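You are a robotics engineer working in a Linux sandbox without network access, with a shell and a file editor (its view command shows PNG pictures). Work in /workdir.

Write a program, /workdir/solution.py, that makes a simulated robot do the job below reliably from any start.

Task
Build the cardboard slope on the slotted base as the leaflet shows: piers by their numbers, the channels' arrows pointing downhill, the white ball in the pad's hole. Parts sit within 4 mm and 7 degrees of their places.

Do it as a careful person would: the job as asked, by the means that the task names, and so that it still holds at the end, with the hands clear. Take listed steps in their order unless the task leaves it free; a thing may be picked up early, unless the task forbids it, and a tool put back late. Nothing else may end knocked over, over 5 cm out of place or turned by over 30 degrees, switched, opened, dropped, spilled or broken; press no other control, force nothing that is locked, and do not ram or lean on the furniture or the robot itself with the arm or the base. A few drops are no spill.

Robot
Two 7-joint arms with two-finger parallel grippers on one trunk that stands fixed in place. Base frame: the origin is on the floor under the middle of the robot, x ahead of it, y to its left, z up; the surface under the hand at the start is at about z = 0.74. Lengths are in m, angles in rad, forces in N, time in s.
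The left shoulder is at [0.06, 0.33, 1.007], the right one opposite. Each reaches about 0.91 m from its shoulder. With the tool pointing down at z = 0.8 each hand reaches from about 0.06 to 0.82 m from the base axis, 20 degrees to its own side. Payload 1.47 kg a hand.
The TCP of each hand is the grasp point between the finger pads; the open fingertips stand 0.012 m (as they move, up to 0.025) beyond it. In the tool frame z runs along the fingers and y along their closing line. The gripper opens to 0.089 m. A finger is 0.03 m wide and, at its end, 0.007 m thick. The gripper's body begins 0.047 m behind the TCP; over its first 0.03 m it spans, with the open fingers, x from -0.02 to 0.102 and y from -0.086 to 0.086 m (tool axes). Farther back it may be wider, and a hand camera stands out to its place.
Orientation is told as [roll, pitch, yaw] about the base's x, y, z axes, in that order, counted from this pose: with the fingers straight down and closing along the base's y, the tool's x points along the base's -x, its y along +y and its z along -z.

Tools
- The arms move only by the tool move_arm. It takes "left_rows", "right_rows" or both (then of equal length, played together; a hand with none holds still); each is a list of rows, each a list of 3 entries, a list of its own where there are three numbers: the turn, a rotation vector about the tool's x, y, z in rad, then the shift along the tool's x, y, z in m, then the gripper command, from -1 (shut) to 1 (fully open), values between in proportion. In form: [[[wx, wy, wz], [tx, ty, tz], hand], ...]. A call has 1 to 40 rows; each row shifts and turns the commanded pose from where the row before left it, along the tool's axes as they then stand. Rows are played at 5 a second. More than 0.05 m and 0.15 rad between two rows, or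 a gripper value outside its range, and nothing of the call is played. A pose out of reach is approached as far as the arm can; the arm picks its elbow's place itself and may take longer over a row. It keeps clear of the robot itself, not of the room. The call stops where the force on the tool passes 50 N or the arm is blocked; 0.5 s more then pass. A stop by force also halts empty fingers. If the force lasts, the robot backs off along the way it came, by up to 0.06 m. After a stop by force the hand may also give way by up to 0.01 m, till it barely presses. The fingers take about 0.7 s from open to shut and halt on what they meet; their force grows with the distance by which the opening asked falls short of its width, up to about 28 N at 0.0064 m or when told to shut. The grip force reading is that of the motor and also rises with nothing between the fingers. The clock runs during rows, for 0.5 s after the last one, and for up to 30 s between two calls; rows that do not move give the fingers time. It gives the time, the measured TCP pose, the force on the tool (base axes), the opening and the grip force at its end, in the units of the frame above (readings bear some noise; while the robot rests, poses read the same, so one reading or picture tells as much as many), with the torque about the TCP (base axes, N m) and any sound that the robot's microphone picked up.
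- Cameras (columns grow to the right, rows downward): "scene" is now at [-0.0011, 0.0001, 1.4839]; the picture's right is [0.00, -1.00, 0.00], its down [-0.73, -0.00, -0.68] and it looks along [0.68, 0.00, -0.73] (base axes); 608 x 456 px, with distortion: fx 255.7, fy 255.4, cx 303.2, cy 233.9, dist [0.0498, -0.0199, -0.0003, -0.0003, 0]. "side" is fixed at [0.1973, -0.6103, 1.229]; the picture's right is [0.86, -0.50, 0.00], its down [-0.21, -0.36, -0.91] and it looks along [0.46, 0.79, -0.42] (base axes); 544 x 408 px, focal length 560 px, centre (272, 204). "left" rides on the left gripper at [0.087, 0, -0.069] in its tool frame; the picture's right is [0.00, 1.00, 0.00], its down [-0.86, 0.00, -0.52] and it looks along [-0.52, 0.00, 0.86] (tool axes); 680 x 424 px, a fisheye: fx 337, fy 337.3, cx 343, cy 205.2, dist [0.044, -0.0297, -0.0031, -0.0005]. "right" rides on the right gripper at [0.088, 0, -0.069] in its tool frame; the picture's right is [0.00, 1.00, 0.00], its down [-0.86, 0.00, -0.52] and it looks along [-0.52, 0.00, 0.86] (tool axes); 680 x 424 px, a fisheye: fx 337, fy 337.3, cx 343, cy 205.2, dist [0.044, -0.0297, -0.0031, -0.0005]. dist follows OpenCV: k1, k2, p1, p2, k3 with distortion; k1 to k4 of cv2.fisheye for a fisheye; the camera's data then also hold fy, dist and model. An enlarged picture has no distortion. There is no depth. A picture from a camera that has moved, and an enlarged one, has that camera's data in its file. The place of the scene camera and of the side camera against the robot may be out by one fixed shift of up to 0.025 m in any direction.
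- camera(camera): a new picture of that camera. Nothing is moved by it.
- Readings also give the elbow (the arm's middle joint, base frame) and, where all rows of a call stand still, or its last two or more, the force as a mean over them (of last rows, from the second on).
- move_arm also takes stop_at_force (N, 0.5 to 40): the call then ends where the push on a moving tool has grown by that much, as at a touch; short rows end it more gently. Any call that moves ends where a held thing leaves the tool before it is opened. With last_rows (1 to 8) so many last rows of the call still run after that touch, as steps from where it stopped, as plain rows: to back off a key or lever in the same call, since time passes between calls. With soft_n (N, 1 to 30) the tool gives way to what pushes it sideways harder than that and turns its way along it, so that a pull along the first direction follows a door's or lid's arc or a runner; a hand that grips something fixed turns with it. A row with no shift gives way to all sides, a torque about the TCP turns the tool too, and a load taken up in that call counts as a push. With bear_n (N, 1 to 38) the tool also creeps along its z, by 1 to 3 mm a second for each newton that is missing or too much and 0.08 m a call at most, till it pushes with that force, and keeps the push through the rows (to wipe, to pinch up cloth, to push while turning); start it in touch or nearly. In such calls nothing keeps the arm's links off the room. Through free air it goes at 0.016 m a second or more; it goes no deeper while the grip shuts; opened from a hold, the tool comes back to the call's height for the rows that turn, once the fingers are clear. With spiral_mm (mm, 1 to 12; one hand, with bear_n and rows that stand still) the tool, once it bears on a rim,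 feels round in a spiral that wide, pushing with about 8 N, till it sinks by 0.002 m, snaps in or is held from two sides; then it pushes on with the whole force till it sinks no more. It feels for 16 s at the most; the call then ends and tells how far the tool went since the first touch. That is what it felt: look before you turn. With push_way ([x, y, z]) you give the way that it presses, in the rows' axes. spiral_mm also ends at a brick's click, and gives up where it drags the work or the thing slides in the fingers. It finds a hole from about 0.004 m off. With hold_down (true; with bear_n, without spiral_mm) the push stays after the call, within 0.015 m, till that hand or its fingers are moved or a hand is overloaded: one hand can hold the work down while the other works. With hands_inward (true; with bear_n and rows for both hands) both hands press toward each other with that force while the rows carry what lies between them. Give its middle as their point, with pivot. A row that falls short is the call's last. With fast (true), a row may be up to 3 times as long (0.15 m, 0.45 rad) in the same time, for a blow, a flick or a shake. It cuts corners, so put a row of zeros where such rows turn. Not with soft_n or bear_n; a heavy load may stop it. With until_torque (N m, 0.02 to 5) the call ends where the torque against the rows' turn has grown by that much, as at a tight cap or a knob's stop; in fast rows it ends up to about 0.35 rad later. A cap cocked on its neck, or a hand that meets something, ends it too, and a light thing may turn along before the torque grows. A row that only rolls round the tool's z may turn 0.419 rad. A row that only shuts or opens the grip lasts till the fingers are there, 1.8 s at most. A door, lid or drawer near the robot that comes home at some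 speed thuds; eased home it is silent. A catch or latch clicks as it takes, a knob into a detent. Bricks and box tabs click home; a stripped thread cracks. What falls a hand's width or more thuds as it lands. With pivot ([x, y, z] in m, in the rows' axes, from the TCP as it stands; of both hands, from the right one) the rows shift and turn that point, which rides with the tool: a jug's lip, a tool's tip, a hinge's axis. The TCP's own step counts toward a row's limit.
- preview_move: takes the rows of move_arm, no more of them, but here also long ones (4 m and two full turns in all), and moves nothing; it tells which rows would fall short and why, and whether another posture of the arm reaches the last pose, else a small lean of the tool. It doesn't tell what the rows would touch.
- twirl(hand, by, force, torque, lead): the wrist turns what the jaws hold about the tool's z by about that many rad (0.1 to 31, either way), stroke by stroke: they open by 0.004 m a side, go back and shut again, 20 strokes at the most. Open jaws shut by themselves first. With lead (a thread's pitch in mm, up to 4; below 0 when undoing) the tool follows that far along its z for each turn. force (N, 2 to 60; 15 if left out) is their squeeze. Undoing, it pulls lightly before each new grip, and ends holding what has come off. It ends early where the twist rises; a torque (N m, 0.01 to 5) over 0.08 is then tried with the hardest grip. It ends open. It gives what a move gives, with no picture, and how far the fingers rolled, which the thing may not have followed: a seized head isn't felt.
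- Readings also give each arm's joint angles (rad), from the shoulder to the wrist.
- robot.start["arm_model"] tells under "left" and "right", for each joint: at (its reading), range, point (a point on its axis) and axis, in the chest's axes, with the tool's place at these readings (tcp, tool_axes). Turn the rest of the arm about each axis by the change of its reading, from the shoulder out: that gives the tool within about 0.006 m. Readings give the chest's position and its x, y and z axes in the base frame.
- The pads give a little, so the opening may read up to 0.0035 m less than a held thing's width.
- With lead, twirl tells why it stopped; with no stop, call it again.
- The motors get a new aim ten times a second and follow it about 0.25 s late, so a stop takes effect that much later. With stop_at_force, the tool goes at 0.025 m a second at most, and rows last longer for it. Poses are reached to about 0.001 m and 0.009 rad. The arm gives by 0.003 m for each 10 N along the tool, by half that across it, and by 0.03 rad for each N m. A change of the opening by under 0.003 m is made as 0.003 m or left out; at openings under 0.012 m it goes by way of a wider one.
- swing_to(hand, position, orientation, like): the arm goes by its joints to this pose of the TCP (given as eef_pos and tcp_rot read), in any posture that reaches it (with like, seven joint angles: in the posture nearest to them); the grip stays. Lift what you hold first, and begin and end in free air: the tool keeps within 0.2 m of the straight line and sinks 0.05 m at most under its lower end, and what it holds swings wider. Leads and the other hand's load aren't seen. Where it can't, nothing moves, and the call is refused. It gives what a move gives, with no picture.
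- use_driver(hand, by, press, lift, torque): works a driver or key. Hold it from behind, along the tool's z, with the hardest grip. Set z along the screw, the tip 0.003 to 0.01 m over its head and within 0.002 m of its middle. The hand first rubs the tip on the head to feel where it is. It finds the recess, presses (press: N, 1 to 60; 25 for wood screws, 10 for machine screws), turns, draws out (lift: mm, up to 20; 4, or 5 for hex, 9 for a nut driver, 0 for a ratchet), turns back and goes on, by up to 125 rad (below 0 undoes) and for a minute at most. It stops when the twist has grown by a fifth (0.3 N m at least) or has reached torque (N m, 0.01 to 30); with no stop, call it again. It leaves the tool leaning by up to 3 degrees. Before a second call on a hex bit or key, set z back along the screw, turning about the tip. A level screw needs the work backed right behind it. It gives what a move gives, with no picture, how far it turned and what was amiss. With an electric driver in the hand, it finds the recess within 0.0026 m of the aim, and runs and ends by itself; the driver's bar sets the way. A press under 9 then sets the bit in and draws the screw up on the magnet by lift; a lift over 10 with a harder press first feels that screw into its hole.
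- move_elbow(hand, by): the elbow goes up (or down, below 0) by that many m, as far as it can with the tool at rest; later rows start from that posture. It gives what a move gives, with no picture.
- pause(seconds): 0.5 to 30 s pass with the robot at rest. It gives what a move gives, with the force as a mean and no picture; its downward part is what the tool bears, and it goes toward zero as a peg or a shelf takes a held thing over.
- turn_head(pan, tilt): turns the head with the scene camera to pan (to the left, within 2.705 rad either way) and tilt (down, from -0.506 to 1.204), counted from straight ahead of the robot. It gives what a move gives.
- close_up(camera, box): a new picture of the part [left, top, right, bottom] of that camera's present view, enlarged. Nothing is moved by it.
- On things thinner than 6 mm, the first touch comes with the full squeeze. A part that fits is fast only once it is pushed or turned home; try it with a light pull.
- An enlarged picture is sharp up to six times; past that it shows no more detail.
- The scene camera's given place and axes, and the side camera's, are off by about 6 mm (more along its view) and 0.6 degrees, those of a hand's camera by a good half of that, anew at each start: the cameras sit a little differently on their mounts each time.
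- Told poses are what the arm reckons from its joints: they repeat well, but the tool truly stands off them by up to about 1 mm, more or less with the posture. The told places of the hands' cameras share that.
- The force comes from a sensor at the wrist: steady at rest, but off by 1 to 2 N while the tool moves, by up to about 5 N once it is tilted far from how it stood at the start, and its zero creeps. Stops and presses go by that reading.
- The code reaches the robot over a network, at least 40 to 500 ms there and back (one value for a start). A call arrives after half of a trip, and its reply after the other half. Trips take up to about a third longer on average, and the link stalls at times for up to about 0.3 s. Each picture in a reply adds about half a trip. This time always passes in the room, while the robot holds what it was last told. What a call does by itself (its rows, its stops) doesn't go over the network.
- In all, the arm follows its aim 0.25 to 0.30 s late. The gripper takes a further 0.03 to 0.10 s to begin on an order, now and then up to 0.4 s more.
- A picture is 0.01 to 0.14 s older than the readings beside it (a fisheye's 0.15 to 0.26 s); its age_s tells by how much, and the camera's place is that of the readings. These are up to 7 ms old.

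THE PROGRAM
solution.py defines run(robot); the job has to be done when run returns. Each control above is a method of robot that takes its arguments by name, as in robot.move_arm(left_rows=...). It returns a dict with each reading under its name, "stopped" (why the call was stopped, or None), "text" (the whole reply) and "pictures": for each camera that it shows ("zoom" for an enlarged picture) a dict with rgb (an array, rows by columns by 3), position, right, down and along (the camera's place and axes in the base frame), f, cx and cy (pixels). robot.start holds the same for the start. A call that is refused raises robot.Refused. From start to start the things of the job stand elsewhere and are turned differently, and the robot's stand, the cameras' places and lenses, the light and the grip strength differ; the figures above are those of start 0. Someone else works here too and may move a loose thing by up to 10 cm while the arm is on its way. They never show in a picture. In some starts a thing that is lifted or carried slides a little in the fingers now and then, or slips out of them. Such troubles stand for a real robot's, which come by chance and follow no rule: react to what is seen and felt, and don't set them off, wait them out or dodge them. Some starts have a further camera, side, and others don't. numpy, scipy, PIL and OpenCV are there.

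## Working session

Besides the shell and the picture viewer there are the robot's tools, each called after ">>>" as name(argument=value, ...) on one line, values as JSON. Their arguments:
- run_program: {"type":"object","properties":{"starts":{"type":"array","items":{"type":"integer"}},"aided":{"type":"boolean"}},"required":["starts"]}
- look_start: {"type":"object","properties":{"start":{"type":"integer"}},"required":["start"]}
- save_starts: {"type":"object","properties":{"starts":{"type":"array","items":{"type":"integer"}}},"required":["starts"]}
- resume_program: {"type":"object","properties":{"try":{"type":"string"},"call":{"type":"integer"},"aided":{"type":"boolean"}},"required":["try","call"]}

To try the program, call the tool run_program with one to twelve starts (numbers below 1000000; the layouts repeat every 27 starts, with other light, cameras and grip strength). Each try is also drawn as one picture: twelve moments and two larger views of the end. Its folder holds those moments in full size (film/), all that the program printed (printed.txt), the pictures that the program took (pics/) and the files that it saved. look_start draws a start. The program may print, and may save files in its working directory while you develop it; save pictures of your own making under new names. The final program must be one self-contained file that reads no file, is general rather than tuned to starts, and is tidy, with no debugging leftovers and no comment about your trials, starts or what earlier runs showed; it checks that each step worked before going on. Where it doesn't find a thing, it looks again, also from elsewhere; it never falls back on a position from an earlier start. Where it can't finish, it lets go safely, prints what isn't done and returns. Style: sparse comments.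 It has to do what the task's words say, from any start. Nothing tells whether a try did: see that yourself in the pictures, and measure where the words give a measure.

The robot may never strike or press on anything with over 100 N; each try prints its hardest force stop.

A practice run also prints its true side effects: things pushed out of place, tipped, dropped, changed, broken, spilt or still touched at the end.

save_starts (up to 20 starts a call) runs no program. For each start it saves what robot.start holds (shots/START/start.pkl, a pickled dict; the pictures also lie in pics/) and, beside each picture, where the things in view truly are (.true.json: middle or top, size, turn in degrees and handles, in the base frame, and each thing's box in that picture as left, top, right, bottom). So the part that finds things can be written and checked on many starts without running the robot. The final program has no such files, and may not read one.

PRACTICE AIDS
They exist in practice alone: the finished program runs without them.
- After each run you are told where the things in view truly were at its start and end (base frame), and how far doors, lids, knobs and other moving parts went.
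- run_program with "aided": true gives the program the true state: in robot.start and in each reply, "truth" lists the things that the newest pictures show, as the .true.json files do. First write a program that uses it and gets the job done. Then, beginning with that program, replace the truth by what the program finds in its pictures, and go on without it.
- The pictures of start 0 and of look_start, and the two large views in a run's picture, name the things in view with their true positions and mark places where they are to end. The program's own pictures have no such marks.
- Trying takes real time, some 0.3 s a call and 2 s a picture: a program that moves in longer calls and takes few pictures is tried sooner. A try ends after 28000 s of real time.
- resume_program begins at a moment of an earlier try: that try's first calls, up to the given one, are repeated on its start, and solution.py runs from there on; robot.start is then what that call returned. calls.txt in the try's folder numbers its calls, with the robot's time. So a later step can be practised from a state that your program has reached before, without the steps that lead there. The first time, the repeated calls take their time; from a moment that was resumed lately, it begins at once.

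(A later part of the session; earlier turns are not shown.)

```bash
cd /workdir && cat src/d_dbg.py src/e_arm.py src/f_plan.py
```

```text
import pickle, time
np.set_printoptions(precision=2, suppress=True, linewidth=220)
_LOG = []
_COUNT = [0, 0]
_TRUTH = [None]


def log(*a):
    if not _LOG:
        _LOG.append(open("log.txt", "w"))
    print(*a, file=_LOG[0], flush=True)


def fmt(frame):
    return "%s %s" % (np.round(frame[:3, 3] * 1000, 1), np.round(Rotation.from_matrix(frame[:3, :3]).as_euler("xyz") / DEG, 1))


def fmd(d):
    return "%s %s" % (np.round(d[:3] * 1000, 1), np.round(d[3:] / DEG, 1))


def keep_view(hand, picture, view, reply):
    _COUNT[0] += 1
    _COUNT[1] += 1
    view.number = _COUNT[0]
    _TRUTH[0] = reply.get("truth")
    ok, png = cv2.imencode(".png", np.ascontiguousarray(picture["rgb"]))
    pickle.dump((hand, {**picture, "rgb": png}, view.lens.frame, view.lens.gains, view.screens), open("v%03d.pkl" % view.number, "wb"))
    log("    #%d view" % _COUNT[1], view.number, hand)


def keep_state(tag, views, things):
    pickle.dump((tag, [v.number for v in views], [(t.name, t.frame, getattr(t.carrier, "name", getattr(t.carrier, "hand", None))) for t in things]), open("s%03d.pkl" % views[0].number, "wb"))


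def versus(thing):
    word = {"pi": "pier", "ba": "backstop", "lo": "channel", "up": "channel", "pa": "pad", "ho": "holder"}[thing.name[:2]] if thing.name not in ("ball", "base") else {"ball": "white ball", "base": "base"}[thing.name]
    rows = [t for t in _TRUTH[0] or [] if word in t["name"] and "centre" in t and ("holder" in t["name"]) == (word == "holder")]
    if not rows:
        return ""
    t = min(rows, key=lambda t: np.linalg.norm(thing.middle - t["centre"]))
    return "vs truth %s" % np.round((thing.middle - t["centre"]) * 1000, 1)


def log_call(rig, control, arguments):
    r = rig.readings
    _COUNT[1] += 1
    for arm in rig.arms:
        if arguments.get("hand") == arm.hand or arm.hand + "_rows" in arguments:
            y, l = yaw_and_lean(arm.frame[:3, :3])
            opts = {k: v for k, v in arguments.items() if "rows" not in k and k not in ("hand", "position", "orientation", "like")}
            log("    #%d %.0fs %s %s y%.1f l%s w%.1f/%.0f F%s e%.2f J%s %s %s" % (_COUNT[1], r["time"], arm.hand[0], np.round(arm.frame[:3, 3] * 1000, 1), y / DEG, np.round(l / DEG, 1),
                arm.width * 1000, arm.reading("grasp_force"), np.round(arm.reading("ft_force"), 1), arm.reading("elbow")[1], np.round(arm.reading("joint angles"), 1), opts or "", (r["stopped"] or "")[:60]))
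            for line in r["text"].splitlines():
                if any(w in line.lower() for w in ("sound", "thud", "short", "click", "since the first", "left the")):
                    log("      TEXT", line[:250])
def attitude(yaw, lean=(0, 0)):
    """Tool axes: fingers down, turned by yaw, then leant by a level rotation vector."""
    return rot((*lean, 0)) @ rot(UP * yaw) @ POINTING_DOWN


def yaw_and_lean(axes):
    lean = unit(np.cross(-UP, axes[:, 2])) * np.arccos(np.clip(-axes[2, 2], -1, 1))
    return yaw_of(rot(-lean) @ axes @ POINTING_DOWN), lean[:2]


SHOULDERS = {"left": np.array([0.06, 0.33, 1.007]), "right": np.array([0.06, -0.33, 1.007])}
WIDEST = 0.089
LONGEST_STRETCH = 0.628


def stretch(hand, frame):
    """How far the wrist is from the shoulder at this tool pose."""
    fingers = frame[:3, 2]
    arm = frame[:3, 3] - 0.247 * fingers - SHOULDERS[hand]
    return np.linalg.norm(arm - 0.076 * unit(arm - fingers * (arm @ fingers)))


def wrist_turn(hand, frame):
    """The last joint's angle with the elbow up, from -pi to pi; it rises with the tool's yaw."""
    fingers = frame[:3, 2]
    arm = frame[:3, 3] - 0.247 * fingers - SHOULDERS[hand]
    return np.arctan2(arm @ frame[:3, 1], arm @ frame[:3, 0])


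def path(hand, start, goal, shift, turn):
    """Poses from start to goal, in steps of at most shift and turn, the way round that the wrist can go."""
    (yaw, lean), (goal_yaw, goal_lean) = yaw_and_lean(start[:3, :3]), yaw_and_lean(goal[:3, :3])
    swing = (goal_yaw - yaw + np.pi) % (2 * np.pi) - np.pi
    side = 1 if hand == "left" else -1
    turns = [(side * wrist_turn(hand, frame) + np.pi + 0.3) % (2 * np.pi) for frame in (start, goal)]
    swing += 2 * np.pi * np.round((side * (turns[1] - turns[0]) - swing) / (2 * np.pi))
    way = goal[:3, 3] - start[:3, 3]
    count = int(np.ceil(max(np.linalg.norm(way) / shift, (abs(swing) + np.linalg.norm(goal_lean - lean)) / turn, 1)))
    return [pose(start[:3, 3] + t * way, attitude(yaw + t * swing, lean + t * (goal_lean - lean)))
            for t in np.arange(1, count + 1) / count]


def within_reach(hand, frame):
    """The pose, drawn toward the shoulder if the arm would be at full stretch."""
    excess = max(stretch(hand, frame) - LONGEST_STRETCH - 0.006, 0)
    return shifted(frame, 1.05 * excess * unit((SHOULDERS[hand] + 0.247 * frame[:3, 2] - frame[:3, 3]) * (1, 1, 0)))


def nearest_on(frames, point):
    """The pose along a line of poses that is nearest to the point."""
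    poses = [nudged(a, t * difference(a, b)) for a, b in zip(frames, frames[1:]) for t in np.linspace(0, 1, 11)]
    return min(poses, key=lambda frame: np.linalg.norm(frame[:3, 3] - point))


class Arm:
    """One arm with its gripper and camera. The frame is where its tool is, the aim where it was told to be."""

    def __init__(self, rig, hand):
        self.rig, self.hand = rig, hand
        self.side = 1 if hand == "left" else -1
        self.aim = self.frame
        self.opening = WIDEST
        self.lens = Lens()
        self.sight = View(rig.readings["pictures"][hand], self.lens)
        self.mount = inverse(self.frame) @ self.sight.told

    def reading(self, name):
        return np.array(self.rig.readings[f"{self.hand}_{name}"])

    @property
    def frame(self):
        return pose(self.reading("eef_pos"), Rotation.from_euler("xyz", self.reading("tcp_rot")).as_matrix() @ POINTING_DOWN)

    @property
    def width(self):
        return float(self.reading("grip_width"))

    def rows(self, frames):
        grip = float(np.clip(2 * self.opening / WIDEST - 1, -1, 1))
        steps = [difference(a, b) for a, b in zip([self.aim] + frames, frames)]
        return [[step[3:].tolist(), step[:3].tolist(), grip] for step in steps]

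    def route(self, goals, shift, turn):
        frames = [self.aim]
        for goal in goals:
            frames += path(self.hand, frames[-1], goal, shift, turn)
        return frames[1:]

    def move(self, *goals, shift=0.03, turn=0.13, **options):
        """Goes through the goals; returns why it was stopped, or None."""
        frames = self.route(goals, shift, turn)
        for first in range(0, len(frames), 40):
            part = frames[first:first + 40]
            stopped = self.rig.call("move_arm", **{self.hand + "_rows": self.rows(part)}, **options)["stopped"]
            self.aim = nearest_on([self.aim] + part, self.frame[:3, 3]) if stopped else part[-1]
            lag = difference(self.aim, self.frame)
            if "bear_n" in options or np.abs(lag[:3]).max() > 8 * MM or np.abs(lag[3:]).max() > 3 * DEG:
                self.aim = self.frame
            if stopped:
                return stopped
        return None

    def settle(self, goal, point=(0, 0, 0)):
        """Corrects the aim, in free air, till that point of the tool is where the goal has it."""
        if np.abs(difference(self.frame, goal)[3:]).max() > 0.6 * DEG:
            self.move(goal @ inverse(self.frame) @ self.aim, shift=0.01)
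        for _ in range(3):
            miss = (carry(goal, point) - carry(self.frame, point)) / MM
            if np.all(np.abs(miss) < (0.65, 0.65, 1.5)):
                break
            self.step(np.round(miss - 0.1 * np.sign(miss)) * MM, shift=0.01)

    def step(self, by, **options):
        return self.move(shifted(self.aim, by), **options)

    def grip(self, opening):
        self.opening = opening
        self.move(self.aim)

    def swing(self, frame, like):
        angles = Rotation.from_matrix(frame[:3, :3] @ POINTING_DOWN).as_euler("xyz")
        self.rig.call("swing_to", hand=self.hand, position=frame[:3, 3].tolist(), orientation=angles.tolist(), like=like)
        self.aim = self.frame

    def look(self, point=None, radius=None):
        """The camera's whole picture, or an enlarged one of so much about a point."""
        if point is None:
            reply = self.rig.robot.camera(camera=self.hand)
        else:
            self.sight.told = self.frame @ self.mount
            half = np.clip(self.sight.focal[0] * np.arctan2(radius, np.linalg.norm(point - self.sight.eye)), 55, 200)
            middle = np.clip(self.sight.project(point), half, self.sight.size - half)
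            reply = self.rig.robot.close_up(camera=self.hand, box=[int(edge) for edge in np.r_[middle - half, middle + half]])
        picture = reply["pictures"][self.hand if point is None else "zoom"]
        view = View(picture, self.lens, [(arm.frame, gripper_boxes(arm.width)) for arm in self.rig.arms])
        keep_view(self.hand, picture, view, reply)  #DBG
        return view


class Rig:
    def __init__(self, robot):
        self.robot, self.readings = robot, robot.start
        self.arms = [Arm(self, hand) for hand in HANDS]

    def call(self, control, **arguments):
        self.readings = getattr(self.robot, control)(**arguments)
        log_call(self, control, arguments)  #DBG
        return self.readings


Grip = collections.namedtuple("Grip", "cost tool width opening")
Plan = collections.namedtuple("Plan", "cost hand grip goal")


def pinch(cost, point, axes, beyond, width, margin):
    """The grip whose fingertips end so far beyond the point; lengths in mm."""
    place = np.array(point) * MM + axes[:, 2] * (beyond * MM - fingertip(width * MM))
    return Grip(cost, pose(place, axes), width * MM, (width + 2 * margin) * MM)


def leaning(yaw, pitch, roll=0):
    """Tool axes that lean by pitch about the closing line, and by roll across it (degrees)."""
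    return attitude(yaw * DEG) @ rot((0, pitch * DEG, 0)) @ rot((roll * DEG, 0, 0))


def dip(pitch, roll=0, width=0):
    """How far the lowest corner of the leaning fingertips lies under their middle, in mm."""
    return 13.5 * np.sin(abs(pitch) * DEG) + (width / 2 + 9) * np.sin(abs(roll) * DEG)


def card_grips(part):
    top = HEIGHTS[part.name] - NOTCH * (part.name != "backstop")
    for yaw, pitch, depth in itertools.product((90, -90), (0, 10, -10, 20, -20, 28, -28, 35, -35), (30, 24, 18, 13)):
        axes = leaning(yaw, pitch)
        yield pinch(abs(pitch) / 8 + (30 - depth) / 6, (0, 0, top - depth / 2), axes, depth / 2, 6, 7)


def channel_grips(part):
    choices = (0, 180), (0, 8, -8, 16, -16, 24, -24), (0, 10, -10, 18, -18, 25, -25), (0, 15, -15, 30, -30, 50, -50)
    for yaw, pitch, roll, along in itertools.product(*choices):
        axes, cost = leaning(yaw, pitch, roll), abs(pitch) / 5 + (along / 22) ** 2
        if roll:
            yield pinch(cost + 20 + abs(roll) / 4, (along, 0, 2 + dip(pitch, roll, 33)), axes, 0, 32, 4)
            continue
        for extra, low, margin in ((0, 5, 6), (1, 5, 3), (2, 9.5, 3), (4, 9.5, 1.5)):
            yield pinch(cost + extra, (along, 0, max(low, 3 + dip(pitch))), axes, 0, 30, margin)
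        for side in (-1, 1):
            yield pinch(cost + 30, (along, 13.5 * side, 11 + dip(pitch)), axes, 0, 3, 4)


def pad_grips(part):
    for yaw, pitch, (extra, margin) in itertools.product((0, 90, 180, 270), (0, 10, -10, 20, -20), ((0, 6), (1, 3))):
        yield pinch(abs(pitch) / 3 + extra, (0, 0, 7 + dip(pitch)), leaning(yaw, pitch), 0, 50, margin)
        yield pinch(abs(pitch) / 3 + extra + 20, (0, 0, 3 + dip(pitch * 1.5)), leaning(yaw, pitch * 1.5), 0, 50, margin)


def ball_grips(part):
    choices = range(0, 360, 15), (0, 12, -12, 22, -22, 32, -32, 42, -42, 52, -52), (0, 5, -5, 8, -8)
    for yaw, pitch, aside in itertools.product(*choices):
        if dip(pitch) - aside * np.sin(pitch * DEG) + 5 * np.cos(pitch * DEG) < BALL_RADIUS - 1:
            axes = part.frame[:3, :3].T @ leaning(yaw, pitch)
            for extra, margin in ((0, 7), (1.5, 3)):
                yield pinch(abs(pitch) / 8 + abs(aside) / 5 + extra, axes[:, 0] * aside, axes, 5, 2 * BALL_RADIUS, margin)


def grips(part):
    maker = {CHANNEL: channel_grips, PAD: pad_grips, BALL: ball_grips}.get(part.shape, card_grips)
    return sorted(maker(part), key=lambda grip: grip.cost)


def seat(name):
    """Where a part belongs, in the base's axes."""
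    if name in SLOTS:
        return pose((SLOTS[name] * MM, 0, SLOT_FLOOR * MM))
    if name == "pad":
        return pose((PAD_AT * MM, 0, DECK * MM))
    if name == "ball":
        return pose((PAD_AT * MM, 0, (DECK + 16 + 6.9) * MM))
    high, low = (np.array([SLOTS[pier] + 3, 0, SLOT_FLOOR + HEIGHTS[pier] - NOTCH]) * MM for pier in PIERS_UNDER[name])
    slope = rot((0, np.arctan2(high[2] - low[2], low[0] - high[0]), 0))
    return pose((high + low) / 2, slope) @ pose((-2.5 * MM, 0, -6 * MM))


def like_poses(part, frame, tool):
    """The poses at this frame that look the same, for a part that is held as tool tells."""
    if part.shape is PAD:
        return [frame @ pose(axes=rot(UP * k * np.pi / 2)) for k in range(4)]
    if part.shape is BALL:
        turns = [leaning(yaw, pitch) for pitch in (0, 10, -10) for yaw in (0, 180)]
        return [frame @ pose(axes=axes @ tool[:3, :3].T) for axes in turns]
    return [frame]


def posture_cost(hand, frame):
    """Grows as the arm nears the end of its reach or of its wrist's turn."""
    length, spare = stretch(hand, frame), np.pi - abs(wrist_turn(hand, frame))
    if length > LONGEST_STRETCH or length < 0.27 or spare < 0.32 or frame[2, 2] > -0.55:
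        return np.inf
    return (max(length - 0.595, 0) / 0.012) ** 2 + 3 * max(0.7 - spare, 0)


class Obstacles:
    """Things and clutter as clouds of points, to tell how near a gripper or a part comes to them."""

    def __init__(self, things, clutter):
        clouds = [carry(thing.frame, thing.shape.points) for thing in things]
        clouds.append(np.concatenate([clutter * (1, 1, 0) + UP * (TABLE + z * MM) for z in (4, 12, 20)]))
        self.owners = np.repeat(np.arange(len(clouds)), [len(cloud) for cloud in clouds])
        self.points = np.concatenate(clouds).astype(np.float32)
        self.count, self.known = len(clouds), {}

    def gaps(self, frame, boxes, far=0.03):
        """The distances, up to far, from the boxes at this frame to each obstacle, and last to the table."""
        local = carry(inverse(frame).astype(np.float32), self.points)
        near = ((local > boxes[:, 0].min(0) - far) & (local < boxes[:, 1].max(0) + far)).all(1)
        gaps = np.full(self.count, far)
        np.minimum.at(gaps, self.owners[near], box_distance(local[near], boxes.astype(np.float32)))
        return np.r_[gaps, lowest(frame, boxes) - TABLE]

    def crowding(self, frame, opening):
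        key = (*np.round(frame, 4).flat, opening)
            gaps = self.gaps(frame, gripper_boxes(opening), 0.008) / MM
            self.known[key] = np.inf if gaps.min() < 0.7 else (np.maximum(6 - gaps[:-1], 0) ** 2).sum() / 4


def best_plan(part, goals, at_start, at_goal, hands=HANDS, limit=np.inf, barred=()):
    """The cheapest hand and grip that take the part from where it lies to one of the goals."""
    best = Plan(limit, None, None, None)
    for grip in grips(part):
        if grip.cost >= best.cost:
            break
        start = part.frame @ grip.tool
        costs = {hand: grip.cost + posture_cost(hand, start) for hand in hands
                 if not any(hand == plan.hand and np.allclose(plan.grip.tool, grip.tool) for plan in barred)}
        options = sorted(((cost + posture_cost(hand, goal @ grip.tool) + 0.2 * swing_between(hand, start, goal @ grip.tool)
                           + 4 * (1 + (goal @ grip.tool)[2, 2]), hand, goal)
                          for hand, cost in costs.items() if cost < best.cost
                          for frame in goals for goal in like_poses(part, frame, grip.tool)), key=lambda option: option[0])
        if not options or options[0][0] >= best.cost:
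            continue
        crowding = at_start.crowding(start, grip.opening)
        for cost, hand, goal in options:
            if cost + crowding < best.cost:
                cost += crowding + at_goal.crowding(goal @ grip.tool, grip.width + 6 * MM)
                best = min(best, Plan(cost, hand, grip, goal), key=lambda plan: plan.cost)
    return best if best.hand else None


def swing_between(hand, start, goal):
    return abs(wrist_turn(hand, goal) - wrist_turn(hand, start))
```

```bash
cd /workdir && cat src/g_scene.py src/z_main.py
```

```text
ORDER = ("pier 1", "pier 2", "pier 3", "pier 4", "pad", "backstop", "lower channel", "upper channel", "ball")
SURE = {BASE: 0.7, HOLDER: 0.55, LEAFLET: 0.75, PAD: 0.55, CHANNEL: 0.5, BALL: 0.72}


class Scene:
    """What is known of the table: the things by name, and the clutter that is none of them."""

    def __init__(self):
        self.things = {}
        self.clutter = np.zeros((0, 3))

    def __getitem__(self, name):
        return self.things[name]

    def add(self, *things):
        self.things.update({thing.name: thing for thing in things})

    def others(self, *names):
        return [thing for thing in self.things.values() if thing.name not in names]

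    def riders(self, carrier):
        return [thing for thing in self.things.values() if thing.carrier is carrier]

    def obstacles(self, *names):
        return Obstacles(self.others(*names), self.clutter)

    def seat(self, name):
        return self["base"].frame @ seat(name)

    def deviation(self, part):
        """The step from the part's place to the part, whichever of its like poses is nearest."""
        turns = {PAD: 4, CHANNEL: 1}.get(part.shape, 2)
        middle = pose(part.shape.middle)
        steps = [difference(self.seat(part.name) @ middle, part.frame @ middle @ pose(axes=rot(UP * 2 * np.pi * k / turns)))
                 for k in range(turns)]
        return min(steps, key=lambda step: np.linalg.norm(step[3:])) * np.repeat((1, part.shape is not BALL), 3)

    def seek(self, name, view, area=BENCH):
        """Candidates for the named thing on the table, best first, but for those that are known as something else."""
        others = self.others(name)
        if name == "ball":
            found = search_ball(view, area, others)
        elif name == "pad":
            found = search(view, name, PAD, np.arange(0, 90, 6), area, others)
        elif name == "holder":
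            found = search(view, name, HOLDER, np.arange(-180, 0, 3), area, [other for other in others if other.name not in CARDS])
        else:
            found = search(view, name, CHANNEL, np.arange(0, 180, 3), area, others)
        return [thing for thing in found if thing.fit > 0.6 * SURE[thing.shape]
                and all(np.linalg.norm(thing.middle - other.middle) > 0.02 for other in others if other.shape is thing.shape)]


HOME_JOINTS = [0.3, 0.04, 0, 1.64, 0, 1.38, -2.87]
CRUISE = TABLE + 0.128
FINE = (3, 2, 1.5, 1.0)


class Setback(Exception):
    """A step didn't work out, so the part is looked for and tried again."""


class Lost(Setback):
    """The part isn't where it was thought to be."""


class Stuck(Exception):
    """The job can't be finished."""


OUTLOOKS = (("right", 0.55, -0.2), ("left", 0.55, 0.2), ("right", 0.6, -0.38), ("right", 0.42, -0.1), ("left", 0.42, 0.15),
            ("right", 0.42, -0.4))


def azimuth(hand, point):
    return np.arctan2(point[1] - SHOULDERS[hand][1], point[0] - SHOULDERS[hand][0])


def outlook(hand, x=0.55, y=0.2):
    return pose((x, y if hand == "left" else -y, 1.1), attitude(0, (0, -5 * DEG)))


class Builder:
    def __init__(self, robot):
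        self.rig = Rig(robot)
        self.left, self.right = self.rig.arms
        self.scene = Scene()
        self.bases = {}

    def arm(self, hand):
        return self.left if hand == "left" else self.right

    def partner(self, arm):
        return self.left if arm is self.right else self.right

    # Getting about

    def load(self, arm):
        """The gripper and what it holds, each as a pose in the tool's axes with its boxes."""
        return ([(np.eye(4), gripper_boxes(max(arm.width, arm.opening)))]
                + [(thing.own, thing.shape.boxes) for thing in self.scene.riders(arm)])

    def raised(self, arm, frame):
        low = min(lowest(frame @ own, boxes) for own, boxes in self.load(arm))
        return within_reach(arm.hand, shifted(frame, UP * max(CRUISE - low, 0)))

    def travel(self, arm, goal):
        """Goes up, over and down to the goal, by a way that is clear of what stands on the table."""
        obstacles = self.scene.obstacles(*(thing.name for thing in self.scene.riders(arm)))
        load = self.load(arm)

        def clearance(frames):
            return min(obstacles.gaps(frame @ own, boxes, 0.02).min() for frame in frames for own, boxes in load)

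        up, over = self.raised(arm, arm.aim), self.raised(arm, goal)
        needed = min(0.015, clearance([up, over]) - 2 * MM)
        for pulls in sorted(itertools.product((0, 0.05, 0.12), repeat=2), key=sum):
            way = [shifted(frame, (-pull, 0, 0)) for frame, pull in zip((up, over), pulls)]
            way = [up] + way + [over]
            if clearance(path(arm.hand, way[1], way[2], 0.02, 0.15)) >= needed:
                break
        way = [frame for before, frame in zip([arm.aim] + way, way + [goal]) if not np.allclose(before, frame, atol=1e-4)]
        stopped = arm.move(*way)
        if stopped:
            raise Setback(f"the {arm.hand} arm was stopped: {stopped}")

    def park(self, arm, *places):
        """Puts an idle hand on its own side of these places, with its camera turned to them."""
        y = min(max(arm.side * place[1] for place in places) + 0.38, 0.34 if arm is self.left else 0.56)
        goal = pose((0.47, arm.side * y, 1.06), attitude(-arm.side * 90 * DEG, (-arm.side * 15 * DEG, 0)))
        if np.abs(difference(arm.aim, goal)).max() > 0.04:
            arm.opening = WIDEST
            self.travel(arm, goal)

    # Finding things

    def survey(self):
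        scene = self.scene
        for arm in (self.right, self.left):
            arm.step(UP * max(1.1 - arm.aim[2, 3], 0))
        for arm in (self.right, self.left):
            arm.swing(outlook(arm.hand), HOME_JOINTS)
        views = [arm.look() for arm in self.rig.arms]
        scene.add(search(views[0], "base", BASE, np.arange(-130, -49, 1.5), np.array([(0.42, -0.25), (0.78, 0.3)]), count=1)[0])
        log("base", scene["base"].fit)  #DBG
        self.calibrate(self.right, views[1])
        for k, leaflet in enumerate(search(views[1], "leaflet", LEAFLET, np.arange(-110, -69, 1.5), np.array([(0.65, -0.8), (1, 0.3)]))[:2]):
            leaflet.name += f" {k}"
            scene.add(leaflet)
            log(leaflet.name, round(leaflet.fit, 2), fmt(leaflet.frame))  #DBG
        scene.add(*scene.seek("holder", views[0])[:1])
        self.travel(self.right, outlook("right"))
        views[1] = self.right.look()
        for name in ("pad", "lower channel", "upper channel", "ball"):
            found = (thing for thing in scene.seek(name, views[1]) if self.confirm(self.right, thing))
            scene.add(*itertools.islice(found, 1))
        self.calibrate(self.left, views[0])
        self.read_holder()
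        scene.clutter = clutter_map(views, scene.others())

    def outlooks(self, point):
        """The hands in turn, each brought to a place with a wide view; the places nearest to the point come first."""
        for hand, x, y in sorted(OUTLOOKS, key=lambda place: np.linalg.norm(point[:2] - (0.12, 0) - place[1:])):
            arm = self.arm(hand)
            self.park(self.partner(arm), (x, y))
            arm.opening = WIDEST
            self.travel(arm, pose((x, y, 1.06), attitude(arm.side * 25 * DEG + azimuth(hand, (x, y)), (0, -5 * DEG))))
            yield arm

    def find(self, name, point):
        """Searches for a thing that isn't where it was; the point is where it was last seen."""
        scene = self.scene
        for arm in self.outlooks(point):
            for thing in scene.seek(name, arm.look()):
                if self.confirm(arm, thing):
                    scene.add(thing)
                    return thing
        raise Stuck(f"the {name} can't be found")

    def calibrate(self, arm, first):
        """Learns how the camera sits on its mount, from the base as it looks at several turns of the wrist."""
        base = self.scene["base"]
        spot = base.middle * (1, 1, 0) + (0, 0.08 * arm.side, 0.95)
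        self.park(self.partner(arm), spot)
        base.frame = flat(*base.frame[:2, 3], yaw_of(base.frame))
        fit([first], [base], {base: ON_TABLE}, spans=(12, 8, 5, 3, 2))
        views = [first]
        for yaw in (90, 180, 270):
            self.travel(arm, within_reach(arm.hand, pose(spot, attitude(arm.side * yaw * DEG))))
            views.append(arm.look())
        fit(views, [base], {base: ON_TABLE, arm.lens: MOUNT_PLAY}, spans=(14, 10, 7, 5, 3))
        fit(views, [base], {base: ON_TABLE, arm.lens: MOUNT_PLAY, **{view: POSE_PLAY for view in views}}, spans=FINE)
        self.bases[arm] = base.frame
        log("calibrated", arm.hand, round(base.fit, 2), fmt(base.frame), "lens", fmd(difference(np.eye(4), arm.lens.frame)))  #DBG
        return views

    def read_holder(self):
        """Tells the cards in the holder apart, from above both of its ends."""
        holder, arm, views = self.scene["holder"], self.left, []
        for x in (-0.06, 0.06):
            spot = carry(holder.frame, (x, 0, 0.2))
            self.travel(arm, within_reach("left", pose((spot[0] - 0.1, min(spot[1], 0.36), spot[2]), attitude(np.pi, (0, -25 * DEG)))))
            views.append(arm.look(holder.middle + UP * 0.04, 0.13))
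        holder.frame = flat(*holder.frame[:2, 3], yaw_of(holder.frame))
        fit(views, [holder], {holder: ON_TABLE, views[1]: POSE_PLAY}, self.scene.others(), (12, 8, 5) + FINE)
        cards = sort_cards(views, holder)
        self.scene.add(*cards)
        fit(views, [holder] + cards, {holder: play((3, 3, 0), (0, 0, 2)), views[1]: POSE_PLAY}, self.scene.others(), FINE)
        log("holder", round(holder.fit, 2), fmt(holder.frame), versus(holder), [c.name[-1] + " %.2f" % c.fit for c in cards])  #DBG

    def confirm(self, arm, part, near=False):
        """Takes a close look at a part that lies loose or in the holder, and corrects its pose."""
        scene, before = self.scene, part.frame
        spans = FINE if near else (6, 4) + FINE[1:]
        if part.carrier is not None and part.carrier.shape is HOLDER:
            holder = part.carrier
            view = arm.look(part.middle, 0.1)
            keep_state("confirm", [view], scene.others())  #DBG
            fit([view], [holder] + scene.riders(holder), {holder: play((5, 5, 1), (0, 0, 3)), part: play((0.2, 0.4, 0), (0.2, 0.5, 0.3))},
                scene.others(), spans)
            sure = holder.fit > SURE[HOLDER]
            log("  holder fit", round(holder.fit, 2), versus(holder))  #DBG
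        else:
            view = arm.look(part.middle, 0.03 + np.linalg.norm(part.shape.high - part.shape.middle))
            keep_state("confirm", [view], scene.others())  #DBG
            refit(view, part, play((5, 5, 0), 0) if part.shape is BALL else table_play(part.frame), scene.others(), spans)
            sure = part.fit > SURE[part.shape]
            if part.shape is BALL:
                sure = part.fit > 0.3 if near else sure and looks_white(view, part, scene.others())
        log("  confirm", part.name, round(part.fit, 2), fmd(difference(before, part.frame)), versus(part))  #DBG
        return sure

    # Handling parts

    def pick(self, arm, part, grip):
        arm.opening = grip.opening
        self.travel(arm, self.raised(arm, part.frame @ grip.tool))
        if not self.confirm(arm, part):
            raise Lost(f"the {part.name} isn't where it was")
        top = carry(part.frame, part.shape.corners)[..., 2].max()
        drop = top + 0.008 - lowest(part.frame @ grip.tool, gripper_boxes(grip.opening))
        tips = (0, 0, fingertip(grip.opening))
        if arm.move(shifted(part.frame @ grip.tool, UP * drop), shift=0.005, stop_at_force=6):
            raise Setback(f"something is in the way over the {part.name}")
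        if not self.confirm(arm, part, near=True):
            raise Lost(f"the {part.name} isn't where it was")
        arm.settle(shifted(part.frame @ grip.tool, UP * drop), tips)
        arm.step(UP * ((part.frame @ grip.tool)[2, 3] - arm.frame[2, 3]), shift=0.003, stop_at_force=5)
        log("  at grip", fmd(difference(part.frame @ grip.tool, arm.frame)))  #DBG
        arm.grip(grip.width - 4 * MM)
        if abs(arm.width - grip.width) > 2.8 * MM:
            raise Setback(f"the fingers missed the {part.name}")
        offset = difference(grip.tool, inverse(part.frame) @ arm.frame)
        part.carrier, part.own = arm, inverse(nudged(grip.tool, offset * (1, 0, 1, 0, 1, 0)))
        arm.step(UP * 0.018, shift=0.004)

    def inspect(self, arm, part, slack=5):
        """Fits the base, and the part that is at or over its place, to fresh pictures."""
        scene, base = self.scene, self.scene["base"]
        base.frame = self.bases[arm]
        before = part.own, base.frame  #DBG
        spot = carry(scene.seat(part.name), part.shape.middle)
        views = [arm.look(spot, 0.1 if part.shape is CHANNEL else 0.08)]
        free = {base: play((1.2, 1.2, 0.5), (0, 0, 0.1))}
        if part.name in CARDS:
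            views.append(self.partner(arm).look(spot, 0.09))
            free[views[1]] = play(2, 0.2)
        keep_state("inspect", views, scene.others())  #DBG
        built = [base] + [thing for thing in scene.riders(base) if thing is not part]
        fit(views, built, free, scene.others(), (4,) + FINE)
        if part.shape is not BALL or part.carrier is base:
            free[part] = play(3, 0 if part.shape is BALL else 3)
            free.update({scene[name]: play((0.2, 0.3, 0), (0, 0.7, 0)) for name in PIERS_UNDER.get(part.name, ()) if name in scene.things})
            fit(views, built + [part], free, scene.others(), (slack,) + FINE)
        log("  inspect", part.name, "base %.2f" % base.fit, fmd(difference(before[1], base.frame)), "part %.2f" % part.fit, fmd(difference(before[0], part.own)), "dev", fmd(scene.deviation(part)), versus(part))  #DBG

    def place(self, arm, part, grip, turn):
        scene = self.scene
        entry = {CHANNEL: NOTCH, PAD: 5, BALL: 3}.get(part.shape, DECK - SLOT_FLOOR) * MM

        def tool(height):
            return shifted(scene.seat(part.name) @ turn @ inverse(part.own), UP * height)

        scene["base"].frame = self.bases[arm]
        self.travel(arm, tool(entry + 0.016))
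        self.inspect(arm, part, 7)
        arm.move(tool(entry + 0.004), shift=0.004, stop_at_force=5)
        self.inspect(arm, part, 3)
        arm.settle(tool(entry + 0.003), part.own[:3, 3])
        log("  ready", fmd(scene.deviation(part)))  #DBG
        arm.step(-UP * (entry + 0.006), shift=0.001, stop_at_force=4)
        log("  down", fmd(scene.deviation(part)))  #DBG
        if scene.deviation(part)[2] > 1.5 * MM and part.shape is not BALL:
            arm.step(UP * 0.0015)
            arm.move(arm.aim, bear_n=8, spiral_mm=3)
            log("  SPIRAL", fmd(scene.deviation(part)))  #DBG
        part.ride(scene["base"])
        arm.grip(grip.width + 6 * MM)
        arm.step(UP * 0.035, shift=0.007)
        self.inspect(arm, part, 3)
        off = np.abs(scene.deviation(part))
        if part.fit < 0.4 or off[:3].max() > 2.8 * MM or off[3:].max() > 3.5 * DEG:
            log("NOTE badly seated", part.name, part.fit, fmd(off))  #DBG
        else:
            part.own = seat(part.name) @ turn

    def transfer(self, part):
        scene = self.scene
        obstacles = scene.obstacles(part.name)
        plan = best_plan(part, [scene.seat(part.name)], obstacles, obstacles)
        if plan is None:
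            raise Stuck(f"the {part.name} is out of reach")
        arm = self.arm(plan.hand)
        log("==", part.name, plan.hand, "cost %.1f" % plan.cost, "grip", fmt(plan.grip.tool), "open %.0f" % (plan.grip.opening * 1000))  #DBG
        turn = inverse(scene.seat(part.name)) @ plan.goal
        self.park(self.partner(arm), part.middle, plan.goal[:3, 3])
        self.pick(arm, part, plan.grip)
        self.place(arm, part, plan.grip, turn)

    def choose_channels(self):
        """Names the two channels so that each is handy for its place."""
        scene, names = self.scene, ("lower channel", "upper channel")
        channels = [scene[name] for name in names]

        def cost(channel, name):
            obstacles = scene.obstacles(channel.name, *names[:name == names[1]])
            plan = best_plan(channel, [scene.seat(name)], obstacles, scene.obstacles(*names))
            return plan.cost if plan else 100

        for channel, name in zip(min((channels, channels[::-1]), key=lambda pair: sum(map(cost, pair, names))), names):
            channel.name = name
        scene.add(*channels)

    def install(self, name):
        scene = self.scene
        if name == "lower channel":
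            self.choose_channels()
        for _ in range(5):
            part = scene.things.get(name) or self.find(name, scene["base"].middle)
            try:
                self.transfer(part)
                return
            except Setback as error:
                log("SETBACK", name, error)  #DBG
                where = part.middle
                if part.name in CARDS and part.carrier is scene["holder"]:
                    holder = self.find("holder", where)
                    for card in [scene[other] for other in CARDS if getattr(scene[other].carrier, "shape", None) is HOLDER]:
                        card.carrier = holder
                    continue
                del scene.things[name]
                if part.name in CARDS:
                    for arm in itertools.islice(self.outlooks(where), 2):  #DBG
                        v = arm.look(where * (1, 1, 0) + UP * 0.76, 0.16); keep_state("lost", [v], scene.others()); log("TRUTH", [t for t in _TRUTH[0] or [] if "card" in t["name"] and "channel" not in t["name"]])  #DBG
                    raise Stuck("card lost")
                self.find(name, where)
        raise Stuck(f"the {name} won't go into its place")


def run(robot):
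    builder = Builder(robot)
    builder.survey()
    for name in ORDER:
        try:
            builder.install(name)
        except (Stuck, Setback) as error:
            log("STUCK", error)
            builder.scene.things.pop(name, None)
    for arm in builder.rig.arms:
        builder.park(arm, (0, 0))
```

```bash
cd /workdir && ls tools runs && cat tools/build.py tools/brief.py tools/st.py tools/sv.py tools/t6.py
```

```text
runs:
003_start1
004_start0
005_start0
006_start0
007_start0
008_start0
009_start0
009_start1
009_start10
009_start11
009_start2
009_start3
009_start4
009_start5
009_start6
009_start7
009_start8
009_start9
010_start12
010_start13
010_start14
010_start15
010_start16
010_start17
010_start18
010_start19
011_start20
011_start21
011_start22
011_start23
011_start24
011_start25
011_start26
012_start0
013_start0
014_start1
015_start1
015_start2
015_start3
015_start6
016_start3
016_start7
016_start9

tools:
__pycache__
brief.py
build.py
cal1.py
cal2.py
cal3.py
cal4.py
cam.py
data.py
draw.py
lay.py
lay2.py
lay3.py
lib.py
m1.py
m2.py
m3.py
mont.py
probe12.py
probe_lib.py
rv.py
st.py
summ.py
sv.py
t1.py
t2.py
t3.py
t4.py
t5.py
t6.py
t7.py
v12.py
import glob,sys,re
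def source(final=False,upto='zz'):
    out=''
    for f in sorted(glob.glob('/workdir/src/*.py')):
        name=f.split('/')[-1]
        if name>upto or (final and 'dbg' in name): continue
        out+=open(f).read()
    if final: out=''.join(l for l in out.splitlines(True) if '#DBG' not in l)
    return out.rstrip('\n')+'\n'
if __name__=='__main__':
    if 'lib' not in sys.argv: open('/workdir/solution.py','w').write(source('final' in sys.argv))
    open('/workdir/tools/lib.py','w').write(source())
import sys,glob,re
for d in sorted(glob.glob('/workdir/runs/'+sys.argv[1]+'*')):
    print(d.split('/')[-1],end=': ')
    try: L=open(d+'/log.txt').read().splitlines()
    except Exception: print('no log'); continue
    for l in L:
        if l.startswith('=='):
            w=l.split(' cost ')[0].split()[1:]; print(' %s%s:%s'%(w[0][:2],w[-2][-1] if w[-2][-1].isdigit() else '',w[-1][0].upper()),end='')
        elif 'SPIRAL' in l: print('~',end='')
        elif l.startswith(('SETBACK','STUCK','NOTE')): print('\n     ',l.replace('; the commanded pose is now the measured one','')[:150],end='\n    ')
        elif 'TEXT' in l and ('thud' in l or 'ound' in l): print('\n     ',l.strip()[:120],end='\n    ')
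        elif 'inspect' in l:
            m=re.search(r'part ([\d.]+) \[([^\]]*)\] \[([^\]]*)\]',l); v=[abs(float(x)) for x in m.group(2).split()]; a=[abs(float(x)) for x in m.group(3).split()]
            if float(m.group(1))<0.6 or max(v)>2.8 or max(a)>2.8: print(' <%s>'%m.group(0),end='')
    print()
    p=open(d+'/printed.txt').read().strip()
    if p: print('   PRINTED',p[-400:])
from rv import *
import lib; lib.log=lambda *a:None
def shape_of(n):
    return {'base':BASE,'holder':HOLDER,'pad':PAD,'ball':BALL}.get(n) or CARDS.get(n) or (LEAFLET if n.startswith('leaf') else CHANNEL)
def state(run,n):
    d=(glob.glob('/workdir/runs/'+run) or glob.glob('/workdir/runs/'+run+'*'))[0]
    tag,nums,th=pickle.load(open(d+'/s%03d.pkl'%n,'rb'))
    W={a:Thing(a,shape_of(a),f) for a,f,c in th}
    for a,f,c in th:
        if c in W: W[a].ride(W[c])
    return [loadv(run+'/',k) if False else loadv(run,k) for k in nums],W
def show(run,n,names=None,size=450):
    vs,W=state(run,n); T=[t for t in W.values() if names is None or t.name in names]
    m=fit(vs,T,{T[0]:play(0,0)},list(W.values()),(1.5,))
    return [overlay(v,m,size/v.size[0]) for v in vs]
if __name__=='__main__':
    ims=[]
    for a in sys.argv[2:]:
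        r,n=a.split(':'); ims+=show(r,int(n))
    mont(ims,'/workdir/view/a.png',int(sys.argv[1]),1.0)
from rv import *
import lib; lib.log=lambda *a:None
from data import survey
def views(s):
    Lp,Rp,Z,S,T=survey(s); l,r=Lens(),Lens()
    scr=[(pose((.55,y,1.1),attitude(0,(0,-5*DEG))),gripper_boxes(.0888)) for y in (.2,-.2)]
    return View(Lp,l,scr),View(Rp,r,scr),View(Z,r,scr),T
def crop(v,m,X,half,scale):
    u=v.project(X); x0=int(np.clip(u[0]-half,0,v.size[0]-2*half));y0=int(np.clip(u[1]-half*.6,0,v.size[1]-1.2*half))
    return overlay(v,m,scale,(x0,y0,x0+2*half,y0+1.2*half))
from sv import *
import time
def layout(s):
    T=survey(s)[4]
    K,cl=pickle.load(open('/workdir/view/lay%d.pkl'%s,'rb')); K=dict(K)
    W={'base':Thing('base',BASE,K['base']),'leaf0':Thing('leaf0',LEAFLET,K['leaf0']),'leaf1':Thing('leaf1',LEAFLET,K['leaf1'])}
    def tf(t,z=TABLE): return flat(*t['centre'][:2],t['yaw']*DEG,z)
    ch=[]
    for t in T:
        n=t['name']
        if n=='pier holder': W['holder']=Thing('holder',HOLDER,tf(t))
        if n in('card pier','card backstop'):
            k=[k for k,h in HEIGHTS.items() if abs(h-t['size'][2]*1000)<.4][0]; W[k]=Thing(k,CARDS[k],tf(t,.746))
        if n=='card channel': ch.append(tf(t))
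        if n=='target pad': W['pad']=Thing('pad',PAD,tf(t))
        if n=='white ball': W['ball']=Thing('ball',BALL,tf(t,.7495))
    ch.sort(key=lambda f:f[0,3])
    W['lower channel']=Thing('lower channel',CHANNEL,ch[0]);W['upper channel']=Thing('upper channel',CHANNEL,ch[1])
    keep=np.ones(len(cl),bool)
    for t in W.values(): keep&=box_distance(carry(inverse(t.frame),cl),t.shape.boxes)>.02
    return W,cl[keep]
if __name__=='__main__':
  for s in map(int,sys.argv[1:]):
    W,cl=layout(s); t0=time.time(); print(s,end=' ')
    for n in ['pier 1','pier 2','pier 3','pier 4','pad','backstop','lower channel','upper channel','ball']:
        ob=Obstacles([t for k,t in W.items() if k!=n],cl); goal=W['base'].frame@seat(n)
        p=best_plan(W[n],[goal],ob,ob)
        if p:
            y,l=yaw_and_lean((W[n].frame@p.grip.tool)[:3,:3])
            print('%s:%s%.0f y%.0f l%.0f'%(n[0]+n[-1],p.hand[0].upper(),p.cost,y/DEG,np.linalg.norm(l)/DEG),end=' ')
        else: print(n,'NONE',end=' ')
        W[n].frame=goal
    print('%.1fs'%(time.time()-t0))
```

View /workdir/start0/pics/000_scene.png

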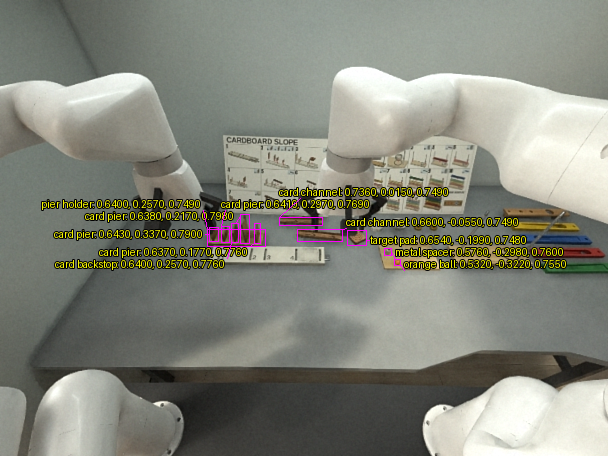

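```bash
cd /workdir && cat tools/rv.py tools/data.py tools/draw.py tools/mont.py; python tools/t6.py $(seq 0 26) 2>&1 | cut -c1-220
```

```text
import sys,pickle,glob; sys.path.insert(0,'/workdir/tools')
from lib import *
from draw import overlay
from mont import mont
def loadv(run,n,lens=None):
    hand,p,frame,gains,screens=pickle.load(open((glob.glob('/workdir/runs/'+run) or glob.glob('/workdir/runs/'+run+'*'))[0]+'/v%03d.pkl'%n,'rb'))
    p['rgb']=cv2.imdecode(p['rgb'],1)
    if lens is None: lens=Lens(); lens.frame=frame; lens.gains=gains
    v=View(p,lens,screens); v.hand=hand
    return v
def tonepic(v,k,lo,hi): return np.dstack([((v.tones[k]-lo)/(hi-lo)*255).clip(0,255).astype(np.uint8)]*3)
if __name__=='__main__':
    mont([loadv(sys.argv[1],int(n)).rgb for n in sys.argv[4:]],'/workdir/view/a.png',int(sys.argv[2]),float(sys.argv[3]))
import glob,json,sys
sys.path.insert(0,'/workdir/tools')
from cam import load
def survey(s):
    d=[x for x in sorted(glob.glob(f'/workdir/runs/0*_start{s}')) if x.split('/')[-1][:3] in('009','010','011')][0]
    L=load(sorted(glob.glob(d+'/pics/*_left.png'))[-1]);R=load(sorted(glob.glob(d+'/pics/*_right.png'))[-1])
    Z=[load(f) for f in sorted(glob.glob(d+'/pics/*_zoom.png'))]
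    th={}
    for T in json.load(open(d+'/truth.json')):
        for t in T or []: th[(t['name'],tuple(t['centre']))]=t
    return L,R,Z[0],Z[1],list(th.values())
import numpy as np, cv2
from lib import *
def overlay(view,matches,scale=1,crop=None):
    im=np.ascontiguousarray(view.rgb).copy()
    im=(255*(im/max(np.percentile(im,99),60)).clip(0,1)**0.8).astype(np.uint8)
    if scale!=1: im=cv2.resize(im,None,fx=scale,fy=scale,interpolation=cv2.INTER_CUBIC)
    for m in matches:
        if m.view is not view: continue
        px=(view.project(carry(m.thing.frame,m.points))+0.5)*scale-0.5
        for p,a in zip(px,m.agreeing()):
            cv2.circle(im,(int(p[0]*16),int(p[1]*16)),14,(0,255,0) if a else (255,0,255),-1,cv2.LINE_AA,4)
    if crop: im=im[int(crop[1]*scale):int(crop[3]*scale),int(crop[0]*scale):int(crop[2]*scale)]
    return im
import sys
from PIL import Image
def mont(files,out,cols=2,scale=1.0):
    ims=[Image.open(f).convert('RGB') if isinstance(f,str) else Image.fromarray(f) for f in files]
    ims=[i.resize((int(i.width*scale),int(i.height*scale)),Image.LANCZOS) for i in ims]
    w=max(i.width for i in ims);h=max(i.height for i in ims)
    rows=(len(ims)+cols-1)//cols
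    M=Image.new('RGB',(w*cols,h*rows))
    for k,i in enumerate(ims): M.paste(i,((k%cols)*w,(k//cols)*h))
    M.save(out)
if __name__=='__main__':
    mont(sys.argv[4:],sys.argv[1],int(sys.argv[2]),float(sys.argv[3]))
0 p1:L0 y178 l0 p2:L0 y178 l0 p3:L1 y178 l0 p4:L3 y178 l0 pd:R2 y-149 l0 bp:L1 y178 l0 ll:R0 y-97 l0 ul:L25 y-92 l18 bl:R7 y180 l12 0.9s
1 p1:L0 y174 l0 p2:L0 y174 l0 p3:L1 y174 l0 p4:L3 y174 l0 pd:R2 y-87 l0 bp:L1 y174 l0 ll:R1 y-84 l0 ul:L8 y-92 l24 bl:R8 y165 l22 0.7s
2 p1:L0 y-164 l0 p2:L0 y-164 l0 p3:L1 y-164 l0 p4:L3 y-164 l0 pd:R2 y-139 l0 bp:L2 y-164 l10 ll:R1 y-94 l0 ul:R5 y-120 l16 bl:R7 y150 l12 1.2s
3 p1:L0 y174 l0 p2:L0 y174 l0 p3:L1 y174 l0 p4:L3 y174 l0 pd:R2 y-99 l0 bp:L2 y174 l10 ll:R2 y90 l0 ul:R5 y-90 l16 bl:R8 y180 l22 0.8s
4 p1:L1 y-178 l10 p2:L0 y-178 l0 p3:L5 y-178 l10 p4:L4 y-178 l0 pd:R2 y49 l0 bp:L6 y-178 l28 ll:R0 y-84 l0 ul:R3 y-91 l8 bl:R13 y-165 l52 0.8s
5 p1:L0 y171 l0 p2:L0 y171 l0 p3:L1 y171 l0 p4:L3 y171 l0 pd:R2 y-70 l0 bp:L1 y171 l0 ll:R1 y-108 l0 ul:L28 y94 l25 bl:R8 y-165 l22 0.6s
6 p1:L0 y-169 l0 p2:L0 y-169 l0 p3:L1 y-169 l0 p4:L3 y-169 l0 pd:R2 y-110 l0 bp:L2 y-169 l10 ll:R1 y93 l0 ul:R3 y-92 l8 bl:R5 y75 l0 1.8s
7 p1:L1 y-167 l10 p2:L0 y-167 l0 p3:L4 y-167 l10 p4:L3 y-167 l0 pd:R2 y-68 l0 bp:L2 y-167 l10 ll:R0 y-95 l0 ul:R2 y95 l0 bl:R5 y75 l0 1.7s
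8 p1:L0 y-163 l0 p2:L0 y-163 l0 p3:L2 y-163 l0 p4:L3 y-163 l0 pd:R2 y-115 l0 bp:L2 y-163 l10 ll:R1 y89 l0 ul:R6 y-104 l24 bl:R5 y75 l0 1.6s
9 p1:L0 y160 l0 p2:L0 y160 l0 p3:L1 y160 l0 p4:L3 y160 l0 pd:R2 y-135 l0 bp:L1 y160 l0 ll:R0 y-93 l0 ul:L7 y-83 l24 bl:R7 y-30 l12 0.9s
10 p1:L0 y178 l0 p2:L0 y178 l0 p3:L1 y178 l0 p4:L3 y178 l0 pd:R2 y83 l0 bp:L2 y178 l10 ll:R1 y-112 l0 ul:R2 y-91 l0 bl:R7 y180 l12 0.7s
11 p1:L0 y166 l0 p2:L0 y166 l0 p3:L1 y166 l0 p4:L3 y166 l0 pd:R2 y50 l0 bp:L2 y166 l10 ll:R1 y-110 l0 ul:R4 y-91 l8 bl:R9 y-150 l22 0.6s
12 p1:L0 y162 l0 p2:L0 y162 l0 p3:L1 y162 l0 p4:L3 y162 l0 pd:R2 y94 l0 bp:L2 y162 l10 ll:R1 y92 l0 ul:R8 y-91 l24 bl:R16 y135 l52 0.9s
13 p1:L0 y-171 l0 p2:L0 y-171 l0 p3:L1 y-171 l0 p4:L3 y-171 l0 pd:R2 y74 l0 bp:L2 y-171 l10 ll:R0 y-105 l0 ul:R3 y-95 l8 bl:R5 y75 l0 1.8s
14 p1:L0 y-176 l0 p2:L0 y-176 l0 p3:L1 y-176 l0 p4:L3 y-176 l0 pd:R2 y167 l0 bp:L5 y-176 l20 ll:R1 y113 l0 ul:R7 y88 l16 bl:R5 y75 l0 1.7s
15 p1:L0 y-166 l0 p2:L0 y-166 l0 p3:L1 y-166 l0 p4:L3 y-166 l0 pd:R2 y-63 l0 bp:L1 y-166 l0 ll:R2 y-116 l0 ul:L8 y-77 l24 bl:R8 y165 l22 0.6s
16 p1:L0 y-161 l0 p2:L0 y-161 l0 p3:L1 y-161 l0 p4:L3 y-161 l0 pd:R2 y-100 l0 bp:L2 y-161 l10 ll:R0 y93 l0 ul:R8 y-89 l8 bl:R8 y-165 l22 0.8s
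17 p1:L0 y166 l0 p2:L1 y166 l10 p3:L1 y166 l0 p4:L4 y166 l10 pd:R2 y-76 l0 bp:L3 y166 l10 ll:R1 y93 l0 ul:L26 y89 l18 bl:R5 y75 l0 1.3s
18 p1:L0 y176 l0 p2:L0 y176 l0 p3:L1 y176 l0 p4:L3 y176 l0 pd:R2 y-103 l0 bp:L1 y176 l0 ll:R0 y-88 l0 ul:R5 y-87 l16 bl:R11 y-150 l42 0.5s
19 p1:L0 y175 l0 p2:L0 y175 l0 p3:L1 y175 l0 p4:L3 y175 l0 pd:R2 y65 l0 bp:L1 y175 l0 ll:L5 y-98 l0 ul:R4 y-98 l16 bl:R10 y180 l32 1.1s
20 p1:L1 y-178 l0 p2:L0 y-178 l0 p3:L4 y-178 l10 p4:L5 y-178 l10 pd:R2 y-96 l0 bp:L8 y-178 l35 ll:R0 y-101 l0 ul:R25 y-89 l18 bl:R5 y75 l0 2.2s
21 p1:L1 y167 l10 p2:L1 y167 l0 p3:R4 y167 l10 p4:L4 y167 l10 pd:R2 y-131 l0 bp:R6 y167 l28 ll:R0 y-75 l0 ul:R3 y-77 l0 bl:R11 y180 l42 0.5s
22 p1:L0 y-171 l0 p2:L0 y-171 l0 p3:L1 y-171 l0 p4:L3 y-171 l0 pd:R2 y-83 l0 bp:L2 y-171 l10 ll:R1 y-103 l0 ul:R2 y-92 l0 bl:R10 y165 l32 0.5s
23 p1:L0 y-180 l0 p2:L0 y-180 l0 p3:L1 y-180 l0 p4:L3 y-180 l0 pd:R2 y79 l0 bp:L2 y-180 l10 ll:R1 y-113 l0 ul:R4 y-91 l8 bl:R11 y165 l42 0.4s
24 p1:L0 y158 l0 p2:L0 y158 l0 p3:L1 y158 l0 p4:L3 y158 l0 pd:R2 y-61 l0 bp:L2 y158 l10 ll:R1 y-96 l0 ul:R2 y-99 l8 ball NONE 0.6s
25 p1:L0 y-171 l0 p2:L0 y-171 l0 p3:L1 y-171 l0 p4:L3 y-171 l0 pd:R2 y84 l0 bp:L1 y-171 l0 ll:L5 y-91 l0 ul:L0 y-85 l0 bl:R8 y180 l22 1.1s
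26 p1:L1 y-168 l0 p2:L0 y-168 l0 p3:L4 y-168 l10 p4:L5 y-168 l10 pd:R2 y-140 l0 backstop NONE ll:R0 y-72 l0 ul:R28 y-90 l25 bl:R6 y-150 l0 1.6s
```

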